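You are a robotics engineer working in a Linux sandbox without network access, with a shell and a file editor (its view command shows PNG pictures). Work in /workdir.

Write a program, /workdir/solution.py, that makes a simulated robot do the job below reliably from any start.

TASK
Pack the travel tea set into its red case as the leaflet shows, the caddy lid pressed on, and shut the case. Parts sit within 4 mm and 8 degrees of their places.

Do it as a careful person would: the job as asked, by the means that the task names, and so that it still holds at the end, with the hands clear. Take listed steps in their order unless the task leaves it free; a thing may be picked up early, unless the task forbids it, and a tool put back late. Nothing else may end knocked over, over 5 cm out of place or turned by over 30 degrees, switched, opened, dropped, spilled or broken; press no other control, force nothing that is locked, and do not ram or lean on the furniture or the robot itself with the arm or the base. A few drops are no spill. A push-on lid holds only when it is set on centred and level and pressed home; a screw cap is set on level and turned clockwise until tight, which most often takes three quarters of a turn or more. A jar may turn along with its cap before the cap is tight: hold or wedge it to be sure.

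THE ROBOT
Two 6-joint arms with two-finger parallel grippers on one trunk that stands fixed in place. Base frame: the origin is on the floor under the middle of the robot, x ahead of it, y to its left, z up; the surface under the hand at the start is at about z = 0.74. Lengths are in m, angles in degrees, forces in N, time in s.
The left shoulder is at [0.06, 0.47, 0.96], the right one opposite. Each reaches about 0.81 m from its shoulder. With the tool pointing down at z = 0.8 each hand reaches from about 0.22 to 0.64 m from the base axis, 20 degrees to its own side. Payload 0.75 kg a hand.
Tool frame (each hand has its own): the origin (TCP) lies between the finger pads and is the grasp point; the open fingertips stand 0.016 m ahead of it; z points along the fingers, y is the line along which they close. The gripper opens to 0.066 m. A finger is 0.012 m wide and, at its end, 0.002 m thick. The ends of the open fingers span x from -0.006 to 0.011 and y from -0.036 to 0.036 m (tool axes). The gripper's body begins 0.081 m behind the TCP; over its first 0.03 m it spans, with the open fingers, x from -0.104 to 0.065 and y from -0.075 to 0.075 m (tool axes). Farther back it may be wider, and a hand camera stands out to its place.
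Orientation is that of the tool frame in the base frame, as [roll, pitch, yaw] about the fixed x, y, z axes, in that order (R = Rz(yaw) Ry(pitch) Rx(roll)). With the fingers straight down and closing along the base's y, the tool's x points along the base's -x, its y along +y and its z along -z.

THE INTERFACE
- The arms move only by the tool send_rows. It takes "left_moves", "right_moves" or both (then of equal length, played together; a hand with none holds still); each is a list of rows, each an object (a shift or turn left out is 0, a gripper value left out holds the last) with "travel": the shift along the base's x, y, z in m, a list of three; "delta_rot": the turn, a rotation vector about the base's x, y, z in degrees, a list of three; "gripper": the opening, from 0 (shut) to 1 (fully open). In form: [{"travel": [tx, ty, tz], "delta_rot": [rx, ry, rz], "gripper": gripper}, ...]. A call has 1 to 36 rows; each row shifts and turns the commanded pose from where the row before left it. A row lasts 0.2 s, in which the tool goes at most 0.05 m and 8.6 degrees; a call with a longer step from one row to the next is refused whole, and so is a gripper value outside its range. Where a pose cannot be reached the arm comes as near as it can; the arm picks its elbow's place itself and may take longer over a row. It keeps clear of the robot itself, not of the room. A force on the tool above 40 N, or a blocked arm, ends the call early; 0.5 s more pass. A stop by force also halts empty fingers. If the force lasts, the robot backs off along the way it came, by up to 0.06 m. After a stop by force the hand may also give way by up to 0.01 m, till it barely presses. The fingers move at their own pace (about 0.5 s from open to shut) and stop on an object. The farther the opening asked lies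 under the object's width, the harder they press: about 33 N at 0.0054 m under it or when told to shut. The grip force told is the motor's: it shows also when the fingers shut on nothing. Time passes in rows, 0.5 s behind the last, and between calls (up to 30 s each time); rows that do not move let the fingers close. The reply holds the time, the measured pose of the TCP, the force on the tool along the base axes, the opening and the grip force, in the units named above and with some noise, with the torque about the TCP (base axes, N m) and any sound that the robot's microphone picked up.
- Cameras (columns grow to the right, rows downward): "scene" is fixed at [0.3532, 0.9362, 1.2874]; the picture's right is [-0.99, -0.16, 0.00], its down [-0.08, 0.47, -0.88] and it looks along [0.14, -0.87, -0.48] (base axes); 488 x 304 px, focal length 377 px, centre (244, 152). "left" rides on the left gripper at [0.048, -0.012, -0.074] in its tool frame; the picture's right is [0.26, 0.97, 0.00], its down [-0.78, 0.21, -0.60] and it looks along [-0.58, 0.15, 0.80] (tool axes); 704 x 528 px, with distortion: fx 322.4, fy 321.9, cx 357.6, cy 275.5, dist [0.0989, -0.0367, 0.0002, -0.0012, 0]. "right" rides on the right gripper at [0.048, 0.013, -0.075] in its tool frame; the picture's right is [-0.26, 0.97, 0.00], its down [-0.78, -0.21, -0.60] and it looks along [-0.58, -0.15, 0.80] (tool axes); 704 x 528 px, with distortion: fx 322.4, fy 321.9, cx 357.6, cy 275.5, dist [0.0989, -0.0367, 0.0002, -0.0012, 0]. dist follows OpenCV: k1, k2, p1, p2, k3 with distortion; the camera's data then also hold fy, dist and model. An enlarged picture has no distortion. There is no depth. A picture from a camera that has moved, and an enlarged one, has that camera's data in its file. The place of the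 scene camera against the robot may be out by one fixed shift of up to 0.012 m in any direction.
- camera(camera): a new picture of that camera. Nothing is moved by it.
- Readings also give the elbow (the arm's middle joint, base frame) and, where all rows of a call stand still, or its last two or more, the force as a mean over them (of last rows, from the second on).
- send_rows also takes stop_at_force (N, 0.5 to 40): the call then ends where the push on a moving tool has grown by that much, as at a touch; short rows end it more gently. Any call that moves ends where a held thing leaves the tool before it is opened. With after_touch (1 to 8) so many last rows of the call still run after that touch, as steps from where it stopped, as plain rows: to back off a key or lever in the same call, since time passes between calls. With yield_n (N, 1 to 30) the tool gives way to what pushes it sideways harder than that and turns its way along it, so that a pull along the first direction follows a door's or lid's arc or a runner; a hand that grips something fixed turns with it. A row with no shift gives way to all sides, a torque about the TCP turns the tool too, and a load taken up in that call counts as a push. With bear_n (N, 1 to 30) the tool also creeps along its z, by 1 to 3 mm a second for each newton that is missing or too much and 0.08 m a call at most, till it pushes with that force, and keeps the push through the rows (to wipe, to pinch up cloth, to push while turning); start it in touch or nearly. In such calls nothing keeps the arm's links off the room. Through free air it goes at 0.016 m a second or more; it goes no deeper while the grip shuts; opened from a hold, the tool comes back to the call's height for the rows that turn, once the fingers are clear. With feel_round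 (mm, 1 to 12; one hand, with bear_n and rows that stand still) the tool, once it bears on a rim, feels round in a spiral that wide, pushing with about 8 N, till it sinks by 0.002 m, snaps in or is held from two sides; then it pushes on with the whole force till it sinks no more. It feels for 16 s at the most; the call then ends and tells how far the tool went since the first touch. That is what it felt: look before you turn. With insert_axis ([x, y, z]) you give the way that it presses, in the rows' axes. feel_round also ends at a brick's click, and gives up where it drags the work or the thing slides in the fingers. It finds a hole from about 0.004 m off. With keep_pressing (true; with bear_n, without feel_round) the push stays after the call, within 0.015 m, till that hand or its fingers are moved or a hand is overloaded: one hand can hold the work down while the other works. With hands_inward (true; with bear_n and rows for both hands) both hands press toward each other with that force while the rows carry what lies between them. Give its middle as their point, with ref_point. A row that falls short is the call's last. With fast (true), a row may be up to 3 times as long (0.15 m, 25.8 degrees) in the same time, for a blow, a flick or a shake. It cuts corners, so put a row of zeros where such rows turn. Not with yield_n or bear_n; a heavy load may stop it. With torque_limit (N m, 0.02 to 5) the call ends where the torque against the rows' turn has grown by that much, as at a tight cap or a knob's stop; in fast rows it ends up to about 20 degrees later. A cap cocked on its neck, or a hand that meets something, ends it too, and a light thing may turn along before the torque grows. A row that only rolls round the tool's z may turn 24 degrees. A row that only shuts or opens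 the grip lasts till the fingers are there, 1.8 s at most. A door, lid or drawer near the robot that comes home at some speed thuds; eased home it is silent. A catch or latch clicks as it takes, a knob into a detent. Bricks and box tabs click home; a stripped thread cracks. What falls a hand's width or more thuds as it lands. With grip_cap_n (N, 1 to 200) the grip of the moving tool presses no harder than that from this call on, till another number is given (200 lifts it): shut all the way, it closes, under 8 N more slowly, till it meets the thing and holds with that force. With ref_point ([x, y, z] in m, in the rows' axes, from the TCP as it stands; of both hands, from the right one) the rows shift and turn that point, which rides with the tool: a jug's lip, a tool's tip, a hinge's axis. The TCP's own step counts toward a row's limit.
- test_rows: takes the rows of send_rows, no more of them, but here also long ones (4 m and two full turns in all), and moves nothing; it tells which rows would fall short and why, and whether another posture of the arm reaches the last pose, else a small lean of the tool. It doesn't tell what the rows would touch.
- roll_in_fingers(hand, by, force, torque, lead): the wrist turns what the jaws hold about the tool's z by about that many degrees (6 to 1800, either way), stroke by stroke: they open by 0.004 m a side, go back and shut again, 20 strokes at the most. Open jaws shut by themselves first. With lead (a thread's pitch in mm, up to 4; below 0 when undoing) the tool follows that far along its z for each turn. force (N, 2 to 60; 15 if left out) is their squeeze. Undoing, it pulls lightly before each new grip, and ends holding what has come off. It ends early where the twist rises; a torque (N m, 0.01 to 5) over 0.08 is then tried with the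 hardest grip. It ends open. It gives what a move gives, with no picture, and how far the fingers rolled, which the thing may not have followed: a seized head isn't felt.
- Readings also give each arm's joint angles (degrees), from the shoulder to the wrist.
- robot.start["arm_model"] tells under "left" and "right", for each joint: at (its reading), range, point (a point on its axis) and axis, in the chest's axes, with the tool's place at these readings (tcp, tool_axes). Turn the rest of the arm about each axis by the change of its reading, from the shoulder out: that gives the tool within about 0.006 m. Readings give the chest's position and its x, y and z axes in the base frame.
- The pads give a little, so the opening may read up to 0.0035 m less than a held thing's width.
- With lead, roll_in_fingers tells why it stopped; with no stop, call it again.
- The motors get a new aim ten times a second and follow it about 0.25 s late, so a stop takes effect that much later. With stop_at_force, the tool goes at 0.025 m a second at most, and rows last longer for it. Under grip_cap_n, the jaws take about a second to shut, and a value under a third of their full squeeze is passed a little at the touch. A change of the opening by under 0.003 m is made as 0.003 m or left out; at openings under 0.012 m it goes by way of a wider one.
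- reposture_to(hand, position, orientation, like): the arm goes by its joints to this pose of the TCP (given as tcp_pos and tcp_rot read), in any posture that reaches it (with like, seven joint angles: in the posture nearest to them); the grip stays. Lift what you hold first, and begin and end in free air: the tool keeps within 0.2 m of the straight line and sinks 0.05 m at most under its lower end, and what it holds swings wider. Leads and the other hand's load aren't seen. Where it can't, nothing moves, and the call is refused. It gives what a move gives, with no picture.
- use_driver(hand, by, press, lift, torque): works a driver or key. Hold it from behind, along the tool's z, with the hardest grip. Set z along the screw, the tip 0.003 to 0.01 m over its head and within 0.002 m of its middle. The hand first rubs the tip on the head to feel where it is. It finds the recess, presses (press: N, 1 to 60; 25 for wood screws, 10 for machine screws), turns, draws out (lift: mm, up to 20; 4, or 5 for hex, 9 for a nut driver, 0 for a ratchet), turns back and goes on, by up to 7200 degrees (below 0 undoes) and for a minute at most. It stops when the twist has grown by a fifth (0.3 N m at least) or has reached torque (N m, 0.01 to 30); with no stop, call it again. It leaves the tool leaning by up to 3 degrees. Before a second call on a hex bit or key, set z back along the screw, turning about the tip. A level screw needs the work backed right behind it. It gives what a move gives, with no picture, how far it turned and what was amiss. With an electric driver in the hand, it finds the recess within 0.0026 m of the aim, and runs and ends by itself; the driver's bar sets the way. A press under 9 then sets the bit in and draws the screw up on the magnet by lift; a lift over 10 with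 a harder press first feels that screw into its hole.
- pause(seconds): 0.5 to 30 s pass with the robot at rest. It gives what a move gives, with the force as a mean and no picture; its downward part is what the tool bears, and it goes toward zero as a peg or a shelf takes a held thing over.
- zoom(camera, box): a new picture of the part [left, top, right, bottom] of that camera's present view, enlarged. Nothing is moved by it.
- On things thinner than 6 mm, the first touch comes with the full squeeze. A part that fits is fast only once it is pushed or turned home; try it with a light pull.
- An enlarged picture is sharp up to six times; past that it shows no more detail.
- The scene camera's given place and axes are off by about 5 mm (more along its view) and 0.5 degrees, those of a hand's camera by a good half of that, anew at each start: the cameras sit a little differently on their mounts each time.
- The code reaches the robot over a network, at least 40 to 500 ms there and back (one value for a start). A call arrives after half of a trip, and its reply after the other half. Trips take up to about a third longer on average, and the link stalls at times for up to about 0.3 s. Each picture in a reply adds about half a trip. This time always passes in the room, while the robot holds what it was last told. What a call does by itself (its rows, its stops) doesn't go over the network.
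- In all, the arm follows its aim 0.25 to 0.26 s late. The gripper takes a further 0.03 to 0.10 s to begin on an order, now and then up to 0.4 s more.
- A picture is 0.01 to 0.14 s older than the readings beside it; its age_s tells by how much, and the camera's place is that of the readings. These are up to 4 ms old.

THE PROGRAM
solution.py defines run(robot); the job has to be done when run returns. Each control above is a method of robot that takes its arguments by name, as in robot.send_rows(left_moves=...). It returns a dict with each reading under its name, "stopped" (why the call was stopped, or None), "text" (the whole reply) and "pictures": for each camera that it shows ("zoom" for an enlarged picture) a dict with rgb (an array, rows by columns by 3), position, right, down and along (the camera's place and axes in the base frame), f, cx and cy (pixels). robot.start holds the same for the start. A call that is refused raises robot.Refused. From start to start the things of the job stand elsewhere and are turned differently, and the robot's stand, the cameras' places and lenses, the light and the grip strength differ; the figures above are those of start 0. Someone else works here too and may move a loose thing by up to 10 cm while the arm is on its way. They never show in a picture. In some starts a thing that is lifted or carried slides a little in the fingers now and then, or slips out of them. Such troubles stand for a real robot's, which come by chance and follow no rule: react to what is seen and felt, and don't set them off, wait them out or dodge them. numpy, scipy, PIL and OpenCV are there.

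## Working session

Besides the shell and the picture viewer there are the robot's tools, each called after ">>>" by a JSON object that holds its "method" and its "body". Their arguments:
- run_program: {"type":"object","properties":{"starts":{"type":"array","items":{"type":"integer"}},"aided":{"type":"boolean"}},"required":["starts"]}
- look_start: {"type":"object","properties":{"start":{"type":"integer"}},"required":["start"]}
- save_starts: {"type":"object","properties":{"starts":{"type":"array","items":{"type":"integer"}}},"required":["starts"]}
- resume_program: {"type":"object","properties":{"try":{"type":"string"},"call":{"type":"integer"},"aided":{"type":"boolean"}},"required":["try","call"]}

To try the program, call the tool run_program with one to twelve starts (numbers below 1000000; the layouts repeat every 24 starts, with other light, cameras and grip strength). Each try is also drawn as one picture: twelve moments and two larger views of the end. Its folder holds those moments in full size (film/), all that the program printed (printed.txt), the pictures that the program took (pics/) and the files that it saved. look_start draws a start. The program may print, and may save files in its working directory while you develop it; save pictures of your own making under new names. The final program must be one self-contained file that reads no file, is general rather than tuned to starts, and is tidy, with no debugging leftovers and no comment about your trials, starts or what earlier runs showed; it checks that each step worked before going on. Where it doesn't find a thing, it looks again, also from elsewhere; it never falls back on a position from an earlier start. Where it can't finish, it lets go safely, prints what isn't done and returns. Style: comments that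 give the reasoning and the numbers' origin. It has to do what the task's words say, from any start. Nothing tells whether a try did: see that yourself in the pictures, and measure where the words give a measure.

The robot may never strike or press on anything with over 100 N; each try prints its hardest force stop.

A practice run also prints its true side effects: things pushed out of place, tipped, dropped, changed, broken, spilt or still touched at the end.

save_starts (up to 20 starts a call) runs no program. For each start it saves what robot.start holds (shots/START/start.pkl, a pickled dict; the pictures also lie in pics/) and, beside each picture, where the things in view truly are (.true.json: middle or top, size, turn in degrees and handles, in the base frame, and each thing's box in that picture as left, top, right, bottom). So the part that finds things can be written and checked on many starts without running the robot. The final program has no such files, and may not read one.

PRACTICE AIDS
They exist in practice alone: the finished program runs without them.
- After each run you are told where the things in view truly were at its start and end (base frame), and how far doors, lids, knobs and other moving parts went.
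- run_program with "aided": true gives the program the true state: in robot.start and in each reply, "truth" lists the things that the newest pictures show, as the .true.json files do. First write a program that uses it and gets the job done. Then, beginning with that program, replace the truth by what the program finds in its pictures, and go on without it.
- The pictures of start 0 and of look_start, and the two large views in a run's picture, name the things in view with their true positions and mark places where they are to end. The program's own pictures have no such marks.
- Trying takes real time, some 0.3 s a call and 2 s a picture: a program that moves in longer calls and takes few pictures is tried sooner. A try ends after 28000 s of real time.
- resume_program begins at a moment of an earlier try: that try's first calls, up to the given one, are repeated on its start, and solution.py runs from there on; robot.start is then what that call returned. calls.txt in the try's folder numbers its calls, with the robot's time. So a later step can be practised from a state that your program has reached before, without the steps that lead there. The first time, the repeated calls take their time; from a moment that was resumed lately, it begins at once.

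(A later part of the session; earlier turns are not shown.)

```bash
cd /workdir && diff -ru keep/src_b src | head -500
```

```text
diff -ru keep/src_b/20_things.py src/20_things.py
--- keep/src_b/20_things.py	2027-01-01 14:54:54.037313452 +0000
+++ src/20_things.py	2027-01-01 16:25:40.187242926 +0000
@@ -91,6 +91,8 @@
         self.grip_z, self.width = np.array(grip) * MM
         self.depth, self.play = depth * MM, play * MM
         self.rims = [np.array(ring) * MM for ring in rings if len(ring) == 2]
+        # Where two rims lie at the very top, the inner one is the opening.
+        self.bore = min([radius for radius, z in self.rims[1:] if z - self.rims[0][1] < MM], default=0.0)
         self.outline = np.concatenate([circle(ring[0] * MM, ring[1] * MM, (0, 0), *ring[2:]) for ring in rings]
                                       + list(extra))
         self.spout = None                   # its outline, if there is one
@@ -133,6 +135,16 @@
                       upright((0, 0, 0), bearing + side * np.arccos(radius / far)))
                 for radius, low, high in self.walls if far > 2 * radius for side in (-1, 1)]
 
+    def underside(self):
+        """Points all over what a round part can rest on: its foot, its walls and their steps."""
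+        rings, inner, foot = [], 0.0, 0.0
+        for radius, top in self.shape:
+            if radius > inner:
+                rings += [(step, foot) for step in np.arange(radius, inner, -3 * MM)]
+                rings += [(radius, z) for z in np.arange(top, foot, -4 * MM)]
+            inner, foot = radius, top
+        return np.concatenate([circle(*ring, count=36)[:, 0] for ring in rings])
+
     def corners(self, pose):
         return np.concatenate([solid.corners() for solid in self.solids(pose)])
 
@@ -206,15 +218,15 @@
     teapot = Part('teapot', [(27, 16), (30, 57)], [(27.2, 57.2), (23.6, 57.2), (25.3, 0, 0.25)], (35, 60), 16, 3)
     basket = Part('basket', [(22, 35), (27, 45)], [(27, 45), (20.5, 45), (27, 35.7, 0), (19.8, 1.3, 0.25)],
                   (38, 54), 35, 3, teapot, 22)
-    pot_lid = Part('teapot lid', [(26, 10), (8.5, 23.5)], [(26, 10), (8.5, 23.1), (25.9, 7.3, 0), (18.4, 0.4, 1.1)],
-                   (14, 17), 7, 1.4, basket, 38)
+    pot_lid = Part('teapot lid', [(19, 7), (26, 10), (8.5, 23.5)],
+                   [(26, 10), (8.5, 23.1), (25.9, 7.3, 0), (18.4, 0.4, 1.1)], (14, 17), 7, 1.4, basket, 38)
     jug = Part('jug', [(28, 66)], [(28, 66), (25, 66), (28.1, 46, 0), (28.1, 40, 0), (25, 0, 0.1)], (50, 56), 16, 2)
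     strainer = Part('strainer', [(22, 14), (29, 24)], [(29, 24), (26, 24), (29, 14, 0)], (16, 58), 14, 5, jug, 52)
     caddy = Part('caddy', [(25, 48), (21.5, 60)],
                  [(21.6, 59.9), (19.6, 60), (25, 47.6, 0), (25.3, 43.1, 0), (25.3, 39.9, 0), (25, 0, 0)],
                  (35, 50), 16, 0.7)
-    stopper = Part('stopper', [(21.5, 9), (7, 21)], [(21.5, 9), (6, 21), (7, 9, 0), (21.2, 6.7, 0), (18.5, 0.6, 0.5)],
-                   (13, 14), 7, 0.6, caddy, 53)
+    stopper = Part('stopper', [(19, 7), (21.5, 9), (7, 21)],
+                   [(21.5, 9), (6, 21), (7, 9, 0), (21.2, 6.7, 0), (18.5, 0.6, 0.5)], (13, 14), 7, 0.6, caddy, 53)
     caddy_lid = Part('caddy lid', [(25, 32)], [(25.2, 30.7), (16, 32), (13, 32), (25.2, 0, 0)],
                      (20, 50), 12, 0.4, caddy, 48)
     cups = [Part(f'cup {k}', [(22, 14), (25, 36)], [(25, 36), (22.5, 36)], (24, 48), 16, 5)
diff -ru keep/src_b/40_vision.py src/40_vision.py
--- keep/src_b/40_vision.py	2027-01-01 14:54:54.037521522 +0000
+++ src/40_vision.py	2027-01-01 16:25:40.187827916 +0000
@@ -184,6 +184,10 @@
         xs, ys = (np.arange(low[k], high[k], cell) for k in (0, 1))
         self.places = grid(xs, ys).reshape(len(xs), len(ys), 2)
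 
+    def at(self, layer, places):
+        """The values of a layer over the chart, at any places."""
+        return sample(layer, ((places - self.places[0, 0]) / self.cell)[..., ::-1])
+
     def draw(self, view, z):
         """The logarithms of the view's colours at height z, and where they could be seen."""
         pixels = view.pixels(np.dstack([self.places, np.full(self.places.shape[:2], z)])).astype(np.float32)
diff -ru keep/src_b/50_finding.py src/50_finding.py
--- keep/src_b/50_finding.py	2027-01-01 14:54:54.037653392 +0000
+++ src/50_finding.py	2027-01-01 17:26:07.244605026 +0000
@@ -55,7 +55,7 @@
 
     tops = []
     for yaw in span(10, 0.5) * DEG:
-        turned = sample(wood, ((chart.places @ turn('z', -yaw)[:2, :2] - chart.places[0, 0]) / chart.cell)[..., ::-1])
+        turned = chart.at(wood, chart.places @ turn('z', -yaw)[:2, :2])
         xs = slice(len(wood) // 3, len(wood) * 2 // 3)
         for _ in range(2):
             ys = best_run(turned[xs].sum(0))
@@ -72,6 +72,18 @@
             for low, high in (((x, -2), (2, 2)), ((-2, y), (2, 2)), ((-2, -2), (2, -y)))]
 
 
+def hue_gaps(colours, part):
+    """How colours, given as logarithms with the foam as white, differ from the part's hue."""
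+    gaps = colours[..., ::2] - colours[..., 1:2] - HUES[part.kind]
+    if HUES[part.kind][0] < -0.1:           # where it is well lit, the green glaze looks up to 0.2 greener
+        gaps[..., 0] -= np.clip(gaps[..., 0], -0.2, 0)
+    return gaps
+
+
+def likeness(colours, part):
+    return np.exp(-(norm(hue_gaps(colours, part)) / 0.12) ** 2)
+
+
 def off_colour(views, part, pose, points=None):
     """How far the hue seen at that pose is from the part's: all over it, or at some of its points."""
     if points is None:
@@ -80,7 +92,7 @@
     colours = np.concatenate([view.colours(carry(pose, points)) - view.arm.white for view in views])
     if len(colours) == 0:
         return 1.0
-    return norm(np.median(colours[:, ::2] - colours[:, 1:2], 0) - HUES[part.kind])
+    return norm(np.median(hue_gaps(colours, part), 0))
 
 
 def search_parts(views, parts, chart, floor):
@@ -107,8 +119,7 @@
     votes, count = 0, 0.5
     for view in views:
         colours, seen = chart.draw(view, floor + part.grip_z)
-        colours -= view.arm.white
-        votes += seen * np.exp(-(norm(colours[..., ::2] - colours[..., 1:2] - HUES[part.kind]) / 0.12) ** 2)
+        votes += seen * likeness(colours - view.arm.white, part)
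         count += seen
     places = np.dstack([chart.places, np.full(votes.shape, floor + 0.01)])
     free = np.all([solid.distance(places) > 0 for solid in taken], 0)
@@ -128,6 +139,29 @@
     return locate(views, part.outline[part.outline[:, 0, 2] > HOLE_DEPTH], poses, 3, [2 * MM] * 3 + [3 * DEG] * 3)
 
 
+def search_resting(views, part, chart, relief):
+    """Fits a round part as resting on the relief, within 9 cm of where it was lost and slanted by up to 60 degrees."""
+    places, slants = grid(span(90, 3), span(90, 3)) * MM, grid(span(60, 10), span(60, 10), (0,)) * DEG
+    places = part.lost_at[:2] + places[norm(places) < 0.09]
+    rim = part.rims[0][1] * UP              # it shows best, so the steps are kept small there
+    poses, underside = [], part.underside() - rim
+    for slant in Rotation.from_rotvec(slants[norm(slants) < 61 * DEG]).as_matrix():
+        points = underside @ slant.T
+        heights = np.max(chart.at(relief, places[:, None] + points[:, :2]) - points[:, 2], 1)
+        poses.append(frame(np.c_[places, heights], slant) @ frame(-rim))
+    poses = np.concatenate(poses)
+    # Hues are much quicker to try than edges, and leave a tenth of the poses.
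+    inside = np.r_[circle(0.7 * part.radius, 0, count=6)[:, 0] + 0.9 * rim, [0.7 * part.height * UP]]
+    votes, count = 0, 1
+    for view in views:
+        pixels = view.pixels(carry(poses, inside))
+        seen = sample(view.free, pixels)
+        votes += np.sum(seen * likeness(np.log(sample(view.image, pixels) + 1) - view.arm.white, part), 1)
+        count += seen.sum(1)
+    poses = poses[np.argsort(-votes / count)[:len(poses) // 10]]
+    return locate(views, part.outline, poses, 3, [2 * MM] * 3 + [4 * DEG] * 3)
+
+
 def turned_to_spout(views, part, pose):
     """The pose, turned so that the spout's outline lies on edges and has the part's own colour within it."""
     poses = pose @ upright((0, 0, 0), np.arange(360) * DEG)
diff -ru keep/src_b/60_scene.py src/60_scene.py
--- keep/src_b/60_scene.py	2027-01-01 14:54:54.037609802 +0000
+++ src/60_scene.py	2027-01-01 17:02:57.552358828 +0000
@@ -312,12 +312,14 @@
             if len(floors) > 1 and len(finds) < 5 and fit.share < 0.6:
                 askew = fit_askew(views[:3], part, part.edges(), fit.pose)
                 fit = askew if askew.share > max(1.3 * fit.share, 0.5) else fit
-            if fit.share > 0.4:             # the wood's grain alone bears out about a third of any outline
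+            # The wood's grain bears out about a third of any outline. A hole's edge does more, but has the foam's hue.
+            if fit.share > 0.4 and (pose[2, 3] == TABLE or off_colour(views, part, fit.pose) < 0.2):
                 finds.append((score * fit.share, part.kind, fit.pose))
             note('find', part.kind, score, fit.share, fit.pose[:3, 3] / MM, tilt_of(fit.pose) / DEG)  #DEV
         for score, kind, pose in sorted(finds, key=lambda find: -find[0]):
             wanted = [part for part in self.parts if part.kind == kind and part.pose is None]
-            if wanted and score > 0.1 and is_free(pose):
+            # Chance likenesses score up to 0.16. They only tempt where the part itself may not be standing at all.
+            if wanted and score > (0.1 if wanted[0].lost_at is None else 0.17) and is_free(pose):
                 wanted[0].seen_at(pose)
                 note('taken', kind, score)  #DEV
 
diff -ru keep/src_b/80_watching.py src/80_watching.py
--- keep/src_b/80_watching.py	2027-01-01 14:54:54.037723382 +0000
+++ src/80_watching.py	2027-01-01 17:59:29.839638802 +0000
@@ -104,10 +104,12 @@
                 break
         fit = max(fits, key=lambda fit: fit.hits)
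         shown('held', view, outline, fit, as_six(inverse(pad) @ fit.pose))  #DEV
-        if fit.share > 0.35:
+        # A bar shows three quarters of its outline or more, and still about half if the wrong face is up.
+        is_seen = fit.share > (0.63 if part.is_bar else 0.35)
+        if is_seen:
             part.pose = fit.pose @ in_pad
             arm.hold = inverse(view.tool) @ part.pose
-        return fit.share > 0.35
+        return is_seen
 
     def fit_home(self, views, part, within):
         """Fits a part as sitting right down in its seat, up to that far from where it is thought to be."""
@@ -123,6 +125,8 @@
     def fit_seated(self, views, part):
         """Fits a part at its seat: as being home, unless it clearly stands proud or askew."""
         home, outline = self.fit_home(views, part, 4 * MM), part.edges(sunk=True)
+        if not part.is_bar and norm((part.pose - part.seat(self.case))[:2, 3]) > 8 * MM:    # more than any play
+            return fit_askew(views, part, outline, part.pose)
         if home.share < 0.8:
             guess = part.pose if tilt_of(part.pose) > 5 * DEG else shifted(home.pose, 4 * MM * UP)
             askew = fit_askew(views, part, outline, guess)
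@@ -136,7 +140,10 @@
         if self.at_seat(part, part.pose):
             fit = self.fit_seated(views, part)
         else:
-            fit = fit_standing([self.hide(view, part.outline, part.pose, [part]) for view in views],
+            # What it lies on or in would mask all of it.
+            beneath = ['tray'] + [other for other in self.parts if other.packed]
+            without = [part] + beneath * bool(self.supports(part, part.pose))
+            fit = fit_standing([self.hide(view, part.outline, part.pose, without) for view in views],
                                part, part.pose, afresh=False)
             shown(part.name, views[0], part.edges(), fit, as_six(inverse(part.pose) @ fit.pose))  #DEV
         # A part that is there bears out over half of its outline, the wood's grain about a third.
@@ -172,14 +179,39 @@
             self.exchange(part, part.toppled).seen_at(fit.pose)
         return found
 
+    def relief(self, chart):
+        """For each cell of a chart, the height of what a falling part would land on."""
+        places = np.dstack([chart.places, np.zeros(chart.places.shape[:2])])
+        x, y, _ = np.moveaxis(carry(inverse(self.case), places), -1, 0)
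+        # The open lid's lower wall makes a shelf behind the tray.
+        on_case = (np.abs(x) < CASE_HALF[0]) & (y > -CASE_HALF[1]) & (y < CASE_HALF[1] + LID_DEPTH)
+        heights = np.where(on_case, FOAM_TOP, TABLE)
+        for hole in HOLES.values():
+            heights[np.hypot(x - hole[0], y - hole[1]) < hole[2]] -= HOLE_DEPTH
+        for part in self.parts:
+            for solid in [] if part.pose is None else part.solids():
+                places[..., 2] = solid.pose[2, 3]
+                covered = (solid.distance(places) < 0) & (norm(chart.places - solid.pose[:2, 3]) >= part.bore)
+                heights[covered] = np.maximum(heights[covered], solid.corners()[:, 2].max())
+        return heights.astype(np.float32)
+
     def see_lodged(self, views, part):
-        """Finds a part that has fallen into an empty hole and leans on its rim, if it does."""
+        """Finds a part that leans in an empty hole or has come to rest on other things, if it has."""
         taken = [other.stack for other in self.parts if other.packed]
         fits = [search_lodged(views, part, self.case @ frame((x, y, 0)), radius)
-                for name, (x, y, radius) in HOLES.items() if name not in taken]
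+                for name, (x, y, radius) in HOLES.items() if part.toppled and name not in taken]
         # The foam's edges and the packed parts can bear out about half of the outline, but have other hues.
-        fits = [fit for fit in fits if fit.hits > 100 and fit.share > 0.6 and tilt_of(fit.pose) > 12 * DEG
-                and off_colour(views, part, fit.pose) < 0.15]
+        fits = [fit for fit in fits
+                if fit.share > 0.6 and tilt_of(fit.pose) > 12 * DEG and off_colour(views, part, fit.pose) < 0.15]
+        chart, views = Chart(part.lost_at - 0.16, part.lost_at + 0.16, MM), [view.mask([]) for view in views]
+        fit = search_resting(views, part, chart, self.relief(chart))
+        note('resting', part.name, fit.hits, fit.share, tilt_of(fit.pose) / DEG, (inverse(part.seat(self.case)) @ fit.pose)[:3, 3] / MM, off_colour(views, part, fit.pose))  #DEV
+        is_another = any(other.kind == part.kind and norm(other.pose[:3, 3] - fit.pose[:3, 3]) < 0.01
+                         for other in self.parts if other.pose is not None)
+        just_stands = tilt_of(fit.pose) < 12 * DEG and not self.supports(part, fit.pose)
+        if fit.share > 0.55 and off_colour(views, part, fit.pose) < 0.15 and not (is_another or just_stands):
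+            fits.append(fit)
+        fits = [fit for fit in fits if fit.hits > 100]
         if fits:
             pose = max(fits, key=lambda fit: fit.hits).pose
             part.seen_at(pose if part.spout is None else turned_to_spout(views, part, pose))
@@ -203,7 +235,7 @@
                         part.pose = part.seat(self.case)
                         with contextlib.suppress(Trouble):
                             self.see_part(self.anchored(views), part)
-                    if part.pose is None and part.toppled and not self.see_toppled(views, part, chart):
+                    if part.pose is None and not (part.is_bar or part.toppled and self.see_toppled(views, part, chart)):
                         self.see_lodged(self.anchored(views), part)
                 # What has slipped from the fingers may also stand in a hole, on the foam or on the bars.
                 self.identify(views, chart, (TABLE, FOAM_TOP - 16 * MM, FOAM_TOP - 8 * MM, FOAM_TOP, FOAM_TOP + 9 * MM))
diff -ru keep/src_b/90_packing.py src/90_packing.py
--- keep/src_b/90_packing.py	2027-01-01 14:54:54.037762202 +0000
+++ src/90_packing.py	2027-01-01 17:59:29.840384172 +0000
@@ -40,7 +40,9 @@
     def check_grip(self, arm, grip):
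         """Looks at a part just lifted, and sets it back if it has slid so far that it would swing or fall."""
         part, stood = arm.held, arm.held.pose
-        self.see_held(View(arm))
+        if not self.see_held(View(arm)) and part.kind == 'tongs':
+            self.roll_over(arm)
+            raise self.lose(part)
         meant, found = (carry(tool, PAD[None])[0, 2] for tool in (grip, inverse(arm.hold)))
         # A part that holds is seen within 5 mm of its grip; tilted fingertips span about as much in height.
         if found > max(meant + 5 * MM, part.height - 5 * MM):
@@ -99,6 +101,26 @@
         self.lose(part)
         self.find_lost()
 
+    def roll_over(self, arm):
+        """For tongs that have fallen on their side: sets them down on one edge, to tip onto the next face.
+
+        Their section is square, so they tip at 45 degrees; at 55 the gripper's body would touch the table.
+        """
+        part, middle = arm.held, arm.held.height / 2 * UP
+        holds = arm.hold @ frame(middle, turn('x', np.array([-50, 50]) * DEG)) @ frame(-np.sqrt(2) * middle)
+        _, k, pose = self.stopover(part, arm, inverse(holds), np.zeros(2), np.zeros((2, len(grips_for(part)[0]))))
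+        if pose is None:
+            raise Trouble(f'there is no place to turn the {part.name} over')
+        arm.hold = holds[k]
+        self.carry_over(arm, pose, HOVER)
+        self.review(View(arm))
+        arm.settle(shifted(pose @ inverse(arm.hold), HOVER / 2 * UP), 3 * MM)
+        arm.touch_down(arm.hold[:3, 3], pose[:3, 3])
+        arm.relax()
+        part.pose, arm.held = pose, None
+        arm.set_fingers(arm.width + 4 * MM)
+        arm.glide(arm.tool @ frame((0, 0, -0.05)))      # straight up, the lower finger would tip them back
+
     # -- seating
 
     def take_aim(self, arm):
```

```bash
cd /workdir && cat src/80_watching.py src/90_packing.py
```

```text
# ---------------------------------------------------------------- seeing things again

class Watcher(Planner):
    """Keeps the scene up to date, as things slide, fall or are moved by someone else."""

    def hide(self, view, outline, pose, without):
        """Masks whatever stands between the camera and an outline."""
        points = carry(pose, outline[:, 0]) + 3 * MM * UP       # clear of what it stands on
        return view.mask([solid for solid in self.solids(without + ['lost'])
                          if solid.hides(view.eye[:3, 3], points).any()])

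    def nearest_first(self, place):
        """The arms, first the one that more easily looks at a place."""
        return sorted(self.arms, key=lambda arm: norm(place - arm.shoulder) - 0.15 * (arm is self.busy))

    # -- the case

    def fit_case(self, view):
        self.hide(view, FOAM_OUTLINE, self.case, ['tray'])
        return Fit([view], FOAM_OUTLINE, self.case, [3 * MM, 3 * MM, 0.5 * MM, 0.1 * DEG, 0.1 * DEG, DEG],
                   (12, 8, 5, 3, 2), signed=True)

    def see_case(self, view):
        """Finds the foam as this camera sees it from here, if it shows at all."""
        fit = self.fit_case(view)
        shown('case', view, FOAM_OUTLINE, fit, as_six(inverse(self.case) @ fit.pose))  #DEV
        if fit.seen >= 20:
            if fit.share < 0.4:
                raise Trouble('the case is not where it was')
            self.put_case(fit.pose)

    def anchored(self, views):
        """Copies of the views, each with its camera's pose made to agree with the foam that it shows."""
        views = [copy.copy(view) for view in views]
        for view in views:
            fit = self.fit_case(view)
            if fit.hits > 30 and fit.share > 0.5:
                view.eye = self.case @ inverse(fit.pose) @ view.eye
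        return views

    def find_case_again(self):
        """Looks at the whole case from some way off, for where it stands and how far its lid is open."""
        for arm in self.nearest_first(self.case[:3, 3]) * 3:
            for view in self.scan(arm, carry(self.case, FOAM_OUTLINE[::4, 0]), 1, (0.25, 0.45)):
                fits = [self.fit_case(view)]
                for guess in search_case(view.mask([]))[:4] if fits[0].share < 0.7 else []:
                    with self.supposing(case=upright((*guess.pose[:2, 3], FOAM_TOP), yaw_of(guess.pose))):
                        fits.append(self.fit_case(view))
                fit = max(fits, key=lambda fit: fit.hits)
                shown('case', view, FOAM_OUTLINE, fit, as_six(inverse(self.case) @ fit.pose))  #DEV
                if fit.hits > 30 and fit.share > 0.55:
                    return self.put_case(fit.pose)
        raise Trouble('the case cannot be made out')

    def see_lid(self):
        """Finds how far the lid is open."""
        outline, angles = lid_outline(), np.arange(0, LID_OPEN + DEG, DEG)
        points = carry(lid_pose(self.case, self.lid_angle), outline[::5, 0]) + 0.02 * UP
        views = [view.mask([]) for view in self.scan(self.busy, points, 2, (0.25, 0.45))]
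        if not views:
            raise Trouble('the lid cannot be seen')
        lid = inverse(self.case) @ ranked(views, outline, lid_pose(self.case, angles), 3)[0]
        self.lid_angle = tilt_of(lid)
        note('lid at', self.lid_angle / DEG)  #DEV

    # -- the parts

    def exchange(self, part, other):
        """From now on knows a part in its other form, standing or toppled."""
        self.parts[self.parts.index(part)] = other
        return other

    def lose(self, part):
        """Notes that a part is not where it was. Returns the trouble that this is."""
        place, part = np.r_[part.pose[:2, 3], TABLE], self.exchange(part, part.standing)
        part.lost_at, part.pose, part.packed = place, None, False
        return Trouble(f'the {part.name} is not where it was')

    def feel_held(self, arm):
        """The pads give by up to 3.5 mm; fingers that have shut twice as far are empty."""
        part = arm.held
        part.pose = arm.tool @ arm.hold
        if arm.opening < max(arm.width - 7 * MM, 0.5 * MM):
            arm.held = None
            raise self.lose(part)

    def see_held(self, view):
        """Finds how the part lies in the fingers, where it may have slid or swung. Tells whether it could."""
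        arm, part = view.arm, view.arm.held
        self.feel_held(arm)
        pad = view.tool @ frame(PAD)
        in_pad = frame(-PAD) @ arm.hold
        eye = (inverse(part.pose) @ view.eye)[:3, 3]
        outline = moved(np.concatenate([part.edges(), *part.flanks(eye)]), in_pad)
        spread = [2 * MM] * 3 + [2 * DEG, 5 * DEG, 2 * DEG]
        fits = [Fit([view.mask([])], outline, pad, spread)]         # mostly it lies as it did
        for reach in (1, 3):
            moves = small_move(grid(span(3 * reach, 1) * MM, (0,), span(4 * reach, 1) * MM,
                                    (0,), span(9 * reach, 1.5) * DEG, (0,)))
            fits.append(locate([view], outline, pad @ moves, 2, spread))
            if fits[-1].share > 0.6:
                break
        fit = max(fits, key=lambda fit: fit.hits)
        shown('held', view, outline, fit, as_six(inverse(pad) @ fit.pose))  #DEV
        # A bar shows three quarters of its outline or more, and still about half if the wrong face is up.
        is_seen = fit.share > (0.63 if part.is_bar else 0.35)
        if is_seen:
            part.pose = fit.pose @ in_pad
            arm.hold = inverse(view.tool) @ part.pose
        return is_seen

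    def fit_home(self, views, part, within):
        """Fits a part as sitting right down in its seat, up to that far from where it is thought to be."""
        outline, shifts = part.edges(sunk=True), span(within, MM)
        home = upright((*part.pose[:2, 3], part.seat(self.case)[2, 3]), yaw_of(part.pose))
        for view in views:
            self.hide(view, outline, home, [part] + self.supports(part, home))
        fit = locate(views, outline, home @ frame(grid(shifts, shifts, (0,))), 1.5,
                     [within, within, 0.1 * MM, 0.1 * DEG, 0.1 * DEG, 3 * DEG])
        shown(part.name, views[0], outline, fit, as_six(inverse(part.seat(self.case)) @ fit.pose))  #DEV
        return fit

    def fit_seated(self, views, part):
        """Fits a part at its seat: as being home, unless it clearly stands proud or askew."""
        home, outline = self.fit_home(views, part, 4 * MM), part.edges(sunk=True)
        if not part.is_bar and norm((part.pose - part.seat(self.case))[:2, 3]) > 8 * MM:    # more than any play
            return fit_askew(views, part, outline, part.pose)
        if home.share < 0.8:
            guess = part.pose if tilt_of(part.pose) > 5 * DEG else shifted(home.pose, 4 * MM * UP)
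            askew = fit_askew(views, part, outline, guess)
            if askew.hits > max(1.2 * home.hits, 20) and askew.share > 0.55 and askew.pose[2, 3] > home.pose[2, 3] - MM:
                shown(part.name, views[0], outline, askew, as_six(inverse(part.seat(self.case)) @ askew.pose))  #DEV
                return askew
        return home

    def see_part(self, views, part):
        """Finds a part near where it was."""
        if self.at_seat(part, part.pose):
            fit = self.fit_seated(views, part)
        else:
            # What it lies on or in would mask all of it.
            beneath = ['tray'] + [other for other in self.parts if other.packed]
            without = [part] + beneath * bool(self.supports(part, part.pose))
            fit = fit_standing([self.hide(view, part.outline, part.pose, without) for view in views],
                               part, part.pose, afresh=False)
            shown(part.name, views[0], part.edges(), fit, as_six(inverse(part.pose) @ fit.pose))  #DEV
        # A part that is there bears out over half of its outline, the wood's grain about a third.
        if fit.share < 0.45 or off_colour(views, part, fit.pose) > 0.28:
            note('hue', off_colour(views, part, fit.pose))  #DEV
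            raise self.lose(part)
        part.seen_at(fit.pose)

    def see_from_above(self, part, close_view):
        """A second look at a seated part, from where all of it shows and a spout stands out from the foam."""
        views = self.anchored(self.scan(self.busy, carry(part.pose, part.edges(sunk=True)[::4, 0]), 2, (0.14, 0.22)))
        self.see_part(views + [close_view], part)
        if views and part.spout is not None:
            part.pose = turned_to_spout(views, part, part.pose)
        note('above', part.name, self.misfit(part), wrap(yaw_of(part.pose) - yaw_of(self.case)) / DEG, yaw_of(part.pose) / DEG, [t['yaw'] for t in truth_of(part.name)])  #DEV

    def review(self, view, but=None):
        """Checks the loose parts that a view shows well, since any of them may have been moved."""
        for part in self.loose_parts():
            ray = view.eye[:3, 3] - part.pose[:3, 3] - part.height * UP
            if part is not but and norm(ray) < 0.3 and ray[2] > 0.4 * norm(ray):
                if self.hide(view, part.outline, part.pose, [part]).trace(part.outline, part.pose)[2].mean() > 0.4:
                    self.see_part([view], part)

    def see_toppled(self, views, part, chart):
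        """Looks for a part as lying on its side. Tells whether it does."""
        fits = [fit for floor in (TABLE, FOAM_TOP)
                for fit in search_toppled(views, part.toppled, chart, floor, self.solids(['lost']))]
        fit = max(fits, key=lambda fit: fit.hits * fit.share, default=None)
        if fit: note('toppled', part.name, fit.hits, fit.share, fit.pose[:3, 3] / MM, yaw_of(fit.pose) / DEG)  #DEV
        found = fit is not None and fit.hits > 100 and fit.share > 0.55
        if found:
            self.exchange(part, part.toppled).seen_at(fit.pose)
        return found

    def relief(self, chart):
        """For each cell of a chart, the height of what a falling part would land on."""
        places = np.dstack([chart.places, np.zeros(chart.places.shape[:2])])
        x, y, _ = np.moveaxis(carry(inverse(self.case), places), -1, 0)
        # The open lid's lower wall makes a shelf behind the tray.
        on_case = (np.abs(x) < CASE_HALF[0]) & (y > -CASE_HALF[1]) & (y < CASE_HALF[1] + LID_DEPTH)
        heights = np.where(on_case, FOAM_TOP, TABLE)
        for hole in HOLES.values():
            heights[np.hypot(x - hole[0], y - hole[1]) < hole[2]] -= HOLE_DEPTH
        for part in self.parts:
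            for solid in [] if part.pose is None else part.solids():
                places[..., 2] = solid.pose[2, 3]
                covered = (solid.distance(places) < 0) & (norm(chart.places - solid.pose[:2, 3]) >= part.bore)
                heights[covered] = np.maximum(heights[covered], solid.corners()[:, 2].max())
        return heights.astype(np.float32)

    def see_lodged(self, views, part):
        """Finds a part that leans in an empty hole or has come to rest on other things, if it has."""
        taken = [other.stack for other in self.parts if other.packed]
        fits = [search_lodged(views, part, self.case @ frame((x, y, 0)), radius)
                for name, (x, y, radius) in HOLES.items() if part.toppled and name not in taken]
        # The foam's edges and the packed parts can bear out about half of the outline, but have other hues.
        fits = [fit for fit in fits
                if fit.share > 0.6 and tilt_of(fit.pose) > 12 * DEG and off_colour(views, part, fit.pose) < 0.15]
        chart, views = Chart(part.lost_at - 0.16, part.lost_at + 0.16, MM), [view.mask([]) for view in views]
        fit = search_resting(views, part, chart, self.relief(chart))
        note('resting', part.name, fit.hits, fit.share, tilt_of(fit.pose) / DEG, (inverse(part.seat(self.case)) @ fit.pose)[:3, 3] / MM, off_colour(views, part, fit.pose))  #DEV
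        is_another = any(other.kind == part.kind and norm(other.pose[:3, 3] - fit.pose[:3, 3]) < 0.01
                         for other in self.parts if other.pose is not None)
        just_stands = tilt_of(fit.pose) < 12 * DEG and not self.supports(part, fit.pose)
        if fit.share > 0.55 and off_colour(views, part, fit.pose) < 0.15 and not (is_another or just_stands):
            fits.append(fit)
        fits = [fit for fit in fits if fit.hits > 100]
        if fits:
            pose = max(fits, key=lambda fit: fit.hits).pose
            part.seen_at(pose if part.spout is None else turned_to_spout(views, part, pose))
            note('lodged', part.name, tilt_of(pose) / DEG)  #DEV

    def find_lost(self):
        """Looks for the parts that have gone, round about where they were and then ever further."""
        for radius in (0.14, 0.14, 0.3, 0.3, 1.0):
            lost = [part for part in self.parts if part.pose is None]
            if not lost:
                return
            middle = lost[0].lost_at
            points = middle + grid(span(radius, 0.02), span(radius, 0.02), (0.03,))
            points = points[(norm(points - middle) < radius) & (self.table.distance(points) < 0)]
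            arms = self.nearest_first(middle)[:1 if radius < 0.2 else 2]
            views = [view for arm in arms for view in self.scan(arm, points, 3 if radius < 1 else 7, (0.2, 0.4))]
            if views:
                chart = Chart(points.min(0) - 0.08, points.max(0) + 0.08, 1.5 * MM)
                for part in lost:           # it may be in its seat after all, or have fallen over
                    if norm((part.seat(self.case)[:3, 3] - part.lost_at)[:2]) < 0.03:
                        part.pose = part.seat(self.case)
                        with contextlib.suppress(Trouble):
                            self.see_part(self.anchored(views), part)
                    if part.pose is None and not (part.is_bar or part.toppled and self.see_toppled(views, part, chart)):
                        self.see_lodged(self.anchored(views), part)
                # What has slipped from the fingers may also stand in a hole, on the foam or on the bars.
                self.identify(views, chart, (TABLE, FOAM_TOP - 16 * MM, FOAM_TOP - 8 * MM, FOAM_TOP, FOAM_TOP + 9 * MM))
        for part in self.parts:
            if part.pose is None:
                raise Trouble(f'the {part.name} is nowhere to be seen')


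# ---------------------------------------------------------------- packing

FIRM = 34                                   # N: push fits and catches take up to 25, the joints' friction some more


class Packer(Watcher):
    """Does the job, looking before and after each step."""

    unsure = False                          # whether there has been trouble since things were last seen
    under_way = False                       # whether a slide of the case has been begun and not ended

    # -- taking and leaving

    def reach_down(self, arm, tool):
        """Lowers the open fingers round what they are to grip."""
        left = arm.creep(PAD, carry(tool, PAD[None])[0], 7 * MM, 20 * MM)
        arm.relax()
        if left > 3 * MM:
< truncated lines 265-411 >
...:     # each miss swings a bar further in the fingers
            self.take_aim(arm)
            # If it keeps landing on the rim, the aim itself may be off: it is then varied, along a spiral.
            varied = turn('z', 2.4 * attempt) @ (0.15 * MM * max(attempt - 1, 0), 0, 0)
            seat = shifted(part.seat(self.case) @ spin, varied)
            tools = shifted(seat @ inverse(arm.hold), np.outer((0, part.depth + 8 * MM), UP))
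            note('  leeway', arm.leeway(tools).min() / DEG)  #DEV
            if arm.leeway(tools).min() < -8 * DEG:          # it has swung so far that the hand can't follow
                break
            if self.insert(arm, seat, (1 + 0.7 * attempt) * MM):
                return True
        return False

    def seat(self, arm):
        part = arm.held
        spin = self.carry_over(arm, part.seat(self.case), part.depth + HOVER)
        if not self.work_in(arm, spin):
            self.put_down(arm)
            raise Trouble(f'the {part.name} does not go into its seat')
        view = self.let_go(arm)
        self.see_case(view)
        part.pose = part.seat(self.case) @ spin
        if not part.period:
            self.see_part([view], part)
        if part.period or not (part.is_tight or self.sits_well(part)):
            self.see_from_above(part, view)

    def misfit(self, part):
        """How far a part is off its seat, as a share of the 4 mm allowed, or of 6 of the 8 degrees."""
        off = inverse(part.seat(self.case)) @ part.pose
        aside = carry(off, part.height / 2 * UP[None])[0, :2]
        proud = np.max(part.corners(off)[:, 2]) - np.max(part.corners(np.eye(4))[:, 2])
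        twist = wrap(yaw_of(off), part.period) if part.period else 0
        return max(norm([*aside, proud]) / (4 * MM), norm([tilt_of(off), twist, part.roll]) / (6 * DEG))

    def sits_well(self, part):
        return part.is_home or (not part.snaps and self.misfit(part) < 1)

    def press(self, places, without):
        """Presses on one of the places with shut fingers, harder and harder until something snaps in.

        Returns how far above the place the fingertips were in the end.
        """
        arm, tool, tip = self.plan_push(places, without)
        place = carry(tool, tip[None])[0]
        self.travel(arm, shifted(tool, HOVER * UP), 0)
        arm.settle(shifted(tool, HOVER / 2 * UP), 3 * MM)
        arm.touch_down(tip, place)
        touching, height = arm.joints, (arm.place_of(tip) - place)[2]
        for push in np.arange(6, FIRM + 1, 4):
            if self.heard_catch():
                break
            try:
                arm.bear_down(touching, push)
            except Trouble:
                if push < 30:
                    raise
                break                       # with the friction that it reads, the robot's own limit is reached
            height = (arm.place_of(tip) - place)[2]
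            note('  push', push, arm.force, (arm.place_of(tip) - place) / MM)  #DEV
        arm.relax()
        arm.glide(shifted(tool, HOVER * UP))
        arm.set_fingers(0.03)               # so that the camera sees between them
        return height

    def heard_catch(self):
        return any(sound in arm.heard for arm in self.arms for sound in ('snap', 'click'))

    def listen_afresh(self):
        for arm in self.arms:
            arm.heard = ''

    def press_home(self, part):
        top = carry(part.pose, part.height * UP[None])
        proud = top[0, 2] + self.press(top, [part]) - part.seat(self.case)[2, 3] - part.height
        part.is_home = self.heard_catch()
        view = View(self.busy)
        self.see_case(view)
        self.see_part([view], part)
        if not part.snaps:                  # on the caddy's rim, the stopper would be felt 7 mm proud
            part.is_home = abs(proud) < 3 * MM and self.misfit(part) < 1.6
        note('pressed', proud / MM, self.misfit(part))  #DEV

    def bring(self, part, arm, grip, stopover):
        note('plan', part.name, arm.side, **self.noted)  #DEV
        try:
            self.take(arm, part, grip)
            self.listen_afresh()
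            if stopover is not None:
                self.set_aside(arm, stopover)
            elif isinstance(part, Toppled):
                self.stand_up(arm)
            else:
                self.seat(arm)
        except Trouble:
            part.failed.append((arm, grip))
            raise

    def move(self, part, keep_off=None):
        """Brings a part to its seat or a step nearer to it; with keep_off, out of the way of these solids."""
        for _ in range(4):
            try:
                plan = self.plan(part, keep_off)
            except Trouble:
                if keep_off or self.can_pack(part):
                    self.bring(*self.plan_clearing(part, keep_off))
                else:
                    self.place_case()
            else:
                return self.bring(part, *plan)
        raise Trouble(f'the {part.name} stays hemmed in')

    def uncover(self, part):
        """Sets aside what sits on a part that has to be packed anew."""
        for other in self.parts[::-1]:
            if part in self.supports(other, other.pose):
                other.packed = False
                self.move(other, case_solids(self.case))

    def pack(self, part):
        presses = 0
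        for _ in range(6):
            if self.sits_well(part) and (presses or part.is_home or not part.is_tight):
                part.pose = upright((*part.pose[:2, 3], part.seat(self.case)[2, 3]), yaw_of(part.pose))
                part.packed = True
                return
            if part.is_tight and self.misfit(part) < 2.8 and presses < 3:
                self.press_home(part)
                presses += 1
            else:
                self.uncover(part)
                self.move(part)
                presses = 0
        raise Trouble(f'the {part.name} does not come to sit in its place')

    def sort_cups(self):
        """The cups are alike, so each is to go to the hole on its own side."""
        cups = [part for part in self.loose_parts() if part.kind == 'cup']
        poses = sorted((cup.pose for cup in cups), key=lambda pose: (inverse(self.case) @ pose)[0, 3])
        for cup, pose in zip(cups, poses):
            cup.pose = pose

    def inspect(self):
        """Looks for packed parts that are out of place, by what shows: the top of each stack, and the spouts."""
        packed = [part for part in self.parts if part.packed]
        if not packed:
            return
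        tops = {part.stack: part for part in packed}.values()
        points = np.concatenate([carry(part.pose, part.outline[::12, 0]) for part in tops])
        views = self.anchored(self.scan(self.nearest_first(points.mean(0))[0], points, 3, (0.18, 0.3)))
        if not views:
            raise Trouble('the packed case cannot be seen')
        for part in packed:
            if part in tops:
                self.see_part(views, part)
            if part.spout is not None:
                seen = [self.hide(view, part.spout, part.pose, [part]).trace(part.spout, part.pose)[2]
                        for view in views]
                if np.sum(seen) > len(part.spout) / 2:
                    part.pose = turned_to_spout(views, part, part.pose)
            if part in tops or part.spout is not None:
                part.packed = self.sits_well(part)
            note('inspected', part.name, self.misfit(part), part.packed)  #DEV

    def pack_all(self):
        """Packs the parts in their order. The case is looked over after any trouble, and at the end."""
        for _ in range(2 * len(self.parts)):
            unpacked = [part.standing for part in self.parts if not part.packed]
            if not unpacked:
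                return
            troubles = self.insist(self.pack, unpacked[0])
            if troubles or len(unpacked) == 1:
                self.insist(self.inspect)
        raise Trouble('the parts do not stay in their places')

    # -- the case

    def stroke(self, path):
        """Pinches the foam and slides the case some way along a path. Returns the rest of the path."""
        arm, grip, width, steps = self.plan_stroke(path)
        self.travel(arm, shifted(self.case @ grip, 0.04 * UP), opening_for(width))
        view = View(arm)
        self.see_case(view)
        self.review(view)
        arm.settle(shifted(self.case @ grip, 0.02 * UP), 3 * MM)
        self.reach_down(arm, self.case @ grip)
        arm.set_fingers(width - 10 * MM)
        note('pinch', arm.opening / MM, width / MM)  #DEV
        hold, trim = inverse(arm.tool) @ self.case, arm.trim
        try:
            for case in path[:steps]:
                arm.follow(shifted(case @ inverse(hold), MM * UP), pace=0.3)
                # The trim makes up for the case's drag, but must not build up against the table.
                arm.trim = trim + 0.8 * (arm.trim - trim)
                note('  slid', as_six(inverse(case) @ arm.tool @ hold) / ([MM] * 3 + [DEG] * 3), arm.force, arm.opening / MM)  #DEV
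        finally:
            arm.trim, case = trim, arm.tool @ hold
            self.put_case(upright((*case[:2, 3], FOAM_TOP), yaw_of(case)))
        arm.relax()
        arm.set_fingers(opening_for(width))
        arm.settle(shifted(arm.tool, 0.04 * UP), 6 * MM)
        self.find_case_again()
        return path[steps:]

    def place_case(self):
        """Slides the case to where the hands can work in it, unless they can as it stands."""
        for _ in range(3):
            if not self.under_way and self.is_workable():
                return
            self.under_way = False
            goal, swing, parts = self.plan_case()
            path = self.slide_to(goal, swing)
            # What the tray and the open lid sweep over, with 2 cm to spare.
            swept = [Solid.between(case, (-0.18, -0.135, -0.03), (0.18, 0.23, 0.03)) for case in path[::-3]]
            for part in parts:
                self.move(part, swept + case_solids(goal))
            self.under_way = True
            while len(path):
                path = self.stroke(path)
            self.under_way = False

    def lower_lid(self):
        """Leads the lid down by its handle, held so lightly that the bar turns in the fingers."""
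        cost, arm, rows = self.plan_lid()
        if not np.isfinite(cost):
            raise Trouble('neither hand can reach the handle')
        note('lid', arm.side, cost, rows[::4].ravel() / DEG)  #DEV
        tools = np.concatenate([self.handle_grips(row[0], row[None, 1:]) for row in rows])
        back = frame((0, 0, -0.03))
        self.travel(arm, tools[0] @ back, 24 * MM)
        arm.settle(tools[0], 2 * MM)
        arm.send([arm.aim] * 6, 0, grip_cap_n=8)
        for tool, angle in zip(tools[1:], rows[1:, 0]):
            if not 3 * MM < arm.opening < 15 * MM:          # the bar is 10 mm thick, and the pads give
                raise Trouble('the handle is not in the fingers')
            arm.follow(tool, pace=0.3 if angle > 10 * DEG else 0.1, free=False)
            self.lid_angle = angle
            note('  lid', angle / DEG, (arm.place_of(PAD) - carry(tool, PAD[None])[0]) / MM, arm.force, arm.opening / MM)  #DEV
        arm.relax()
        arm.set_fingers(20 * MM, grip_cap_n=200)
        arm.glide(arm.tool @ back)

    def shut(self):
        if self.lid_angle > 4 * DEG:
            self.listen_afresh()
            self.lower_lid()
        near_front = grid(span(60, 30) * MM, (-85 * MM,), (HINGE[2] + LID_DEPTH,))
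        height = self.press(carry(self.case, near_front), ['lid'])
        note('shut', self.heard_catch(), height / MM)  #DEV
        if not self.heard_catch() and height > 3 * MM:
            raise Trouble('the lid does not go down')

    # -- going on after trouble

    def withdraw(self, arm):
        """Frees the hand from whatever it was at: straight up, or back along the fingers if there is more room."""
        arm.relax()
        if arm.held:
            with contextlib.suppress(Trouble):
                self.feel_held(arm)
        if not arm.held and arm.squeeze > 3:
            arm.set_fingers(opening_for(arm.opening), grip_cap_n=200)
        steps = grid((0,), (0,), np.arange(0.01, 0.051, 0.01))
        ways = [shifted(arm.tool, steps), arm.tool @ frame(-steps)][:1 if arm.held else 2]
        ways = [way[np.minimum.accumulate(arm.leeway(way)) > -3 * DEG] for way in ways]
        solids = self.solids([arm.held, 'lost'])
        rooms = [min(arm.clearance(way, solids, arm.opening).min(), 2 * MM) if len(way) else -1 for way in ways]
        if max(rooms) > -1:
            arm.follow(ways[np.argmax(rooms)])

    def regroup(self):
        """After trouble nothing is taken for granted: the hand is freed, and the things are seen afresh."""
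        self.withdraw(self.busy)
        if self.lid_angle < LID_OPEN:
            self.see_lid()
        else:
            self.find_case_again()
        self.find_lost()
        for arm in self.arms:
            if arm.held:
                self.put_down(arm)
        for _ in range(6):
            toppled = [part for part in self.parts if isinstance(part, Toppled)]
            if not toppled:
                return
            self.move(toppled[0])
        raise Trouble(f'the {toppled[0].name} does not come to stand')

    def insist(self, step, *things):
        """Tries a step until it works. Returns how often there was trouble."""
        for attempt in range(7):
            try:
                if self.unsure:
                    self.regroup()
                self.unsure = False
                mark(' '.join([step.__name__] + [thing.name for thing in things]) + "'" * attempt)  #DEV
                step(*things)
                return attempt
            except Trouble as trouble:
                print('Trouble:', trouble)
                self.unsure = True
        raise Trouble('no way on was found')

    def do_job(self):
        self.calibrate()
        self.survey()
        with contextlib.suppress(Trouble):  # it is tried again when a part can't be packed otherwise
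            self.insist(self.place_case)
        self.sort_cups()
        self.pack_all()
        self.insist(self.shut)

    def clear_hands(self):
        for arm in sorted(self.arms, key=lambda arm: arm is not self.busy):
            try:
                if arm.held:
                    self.put_down(arm)
                self.park(arm)
            except Trouble as trouble:
                print(f'The {arm.side} hand stays where it is:', trouble)


def run(robot):
    packer = Packer(robot)
    try:
        packer.do_job()
        print('The tea set is packed and the case is shut.')
    except Trouble as trouble:
        unpacked = [part.name for part in packer.parts if not part.packed]
        print(f'Not done, as {trouble}. The case is not shut. Not packed:', ', '.join(unpacked) or 'nothing')
        with contextlib.suppress(Trouble):
            packer.withdraw(packer.busy)
    packer.clear_hands()
```

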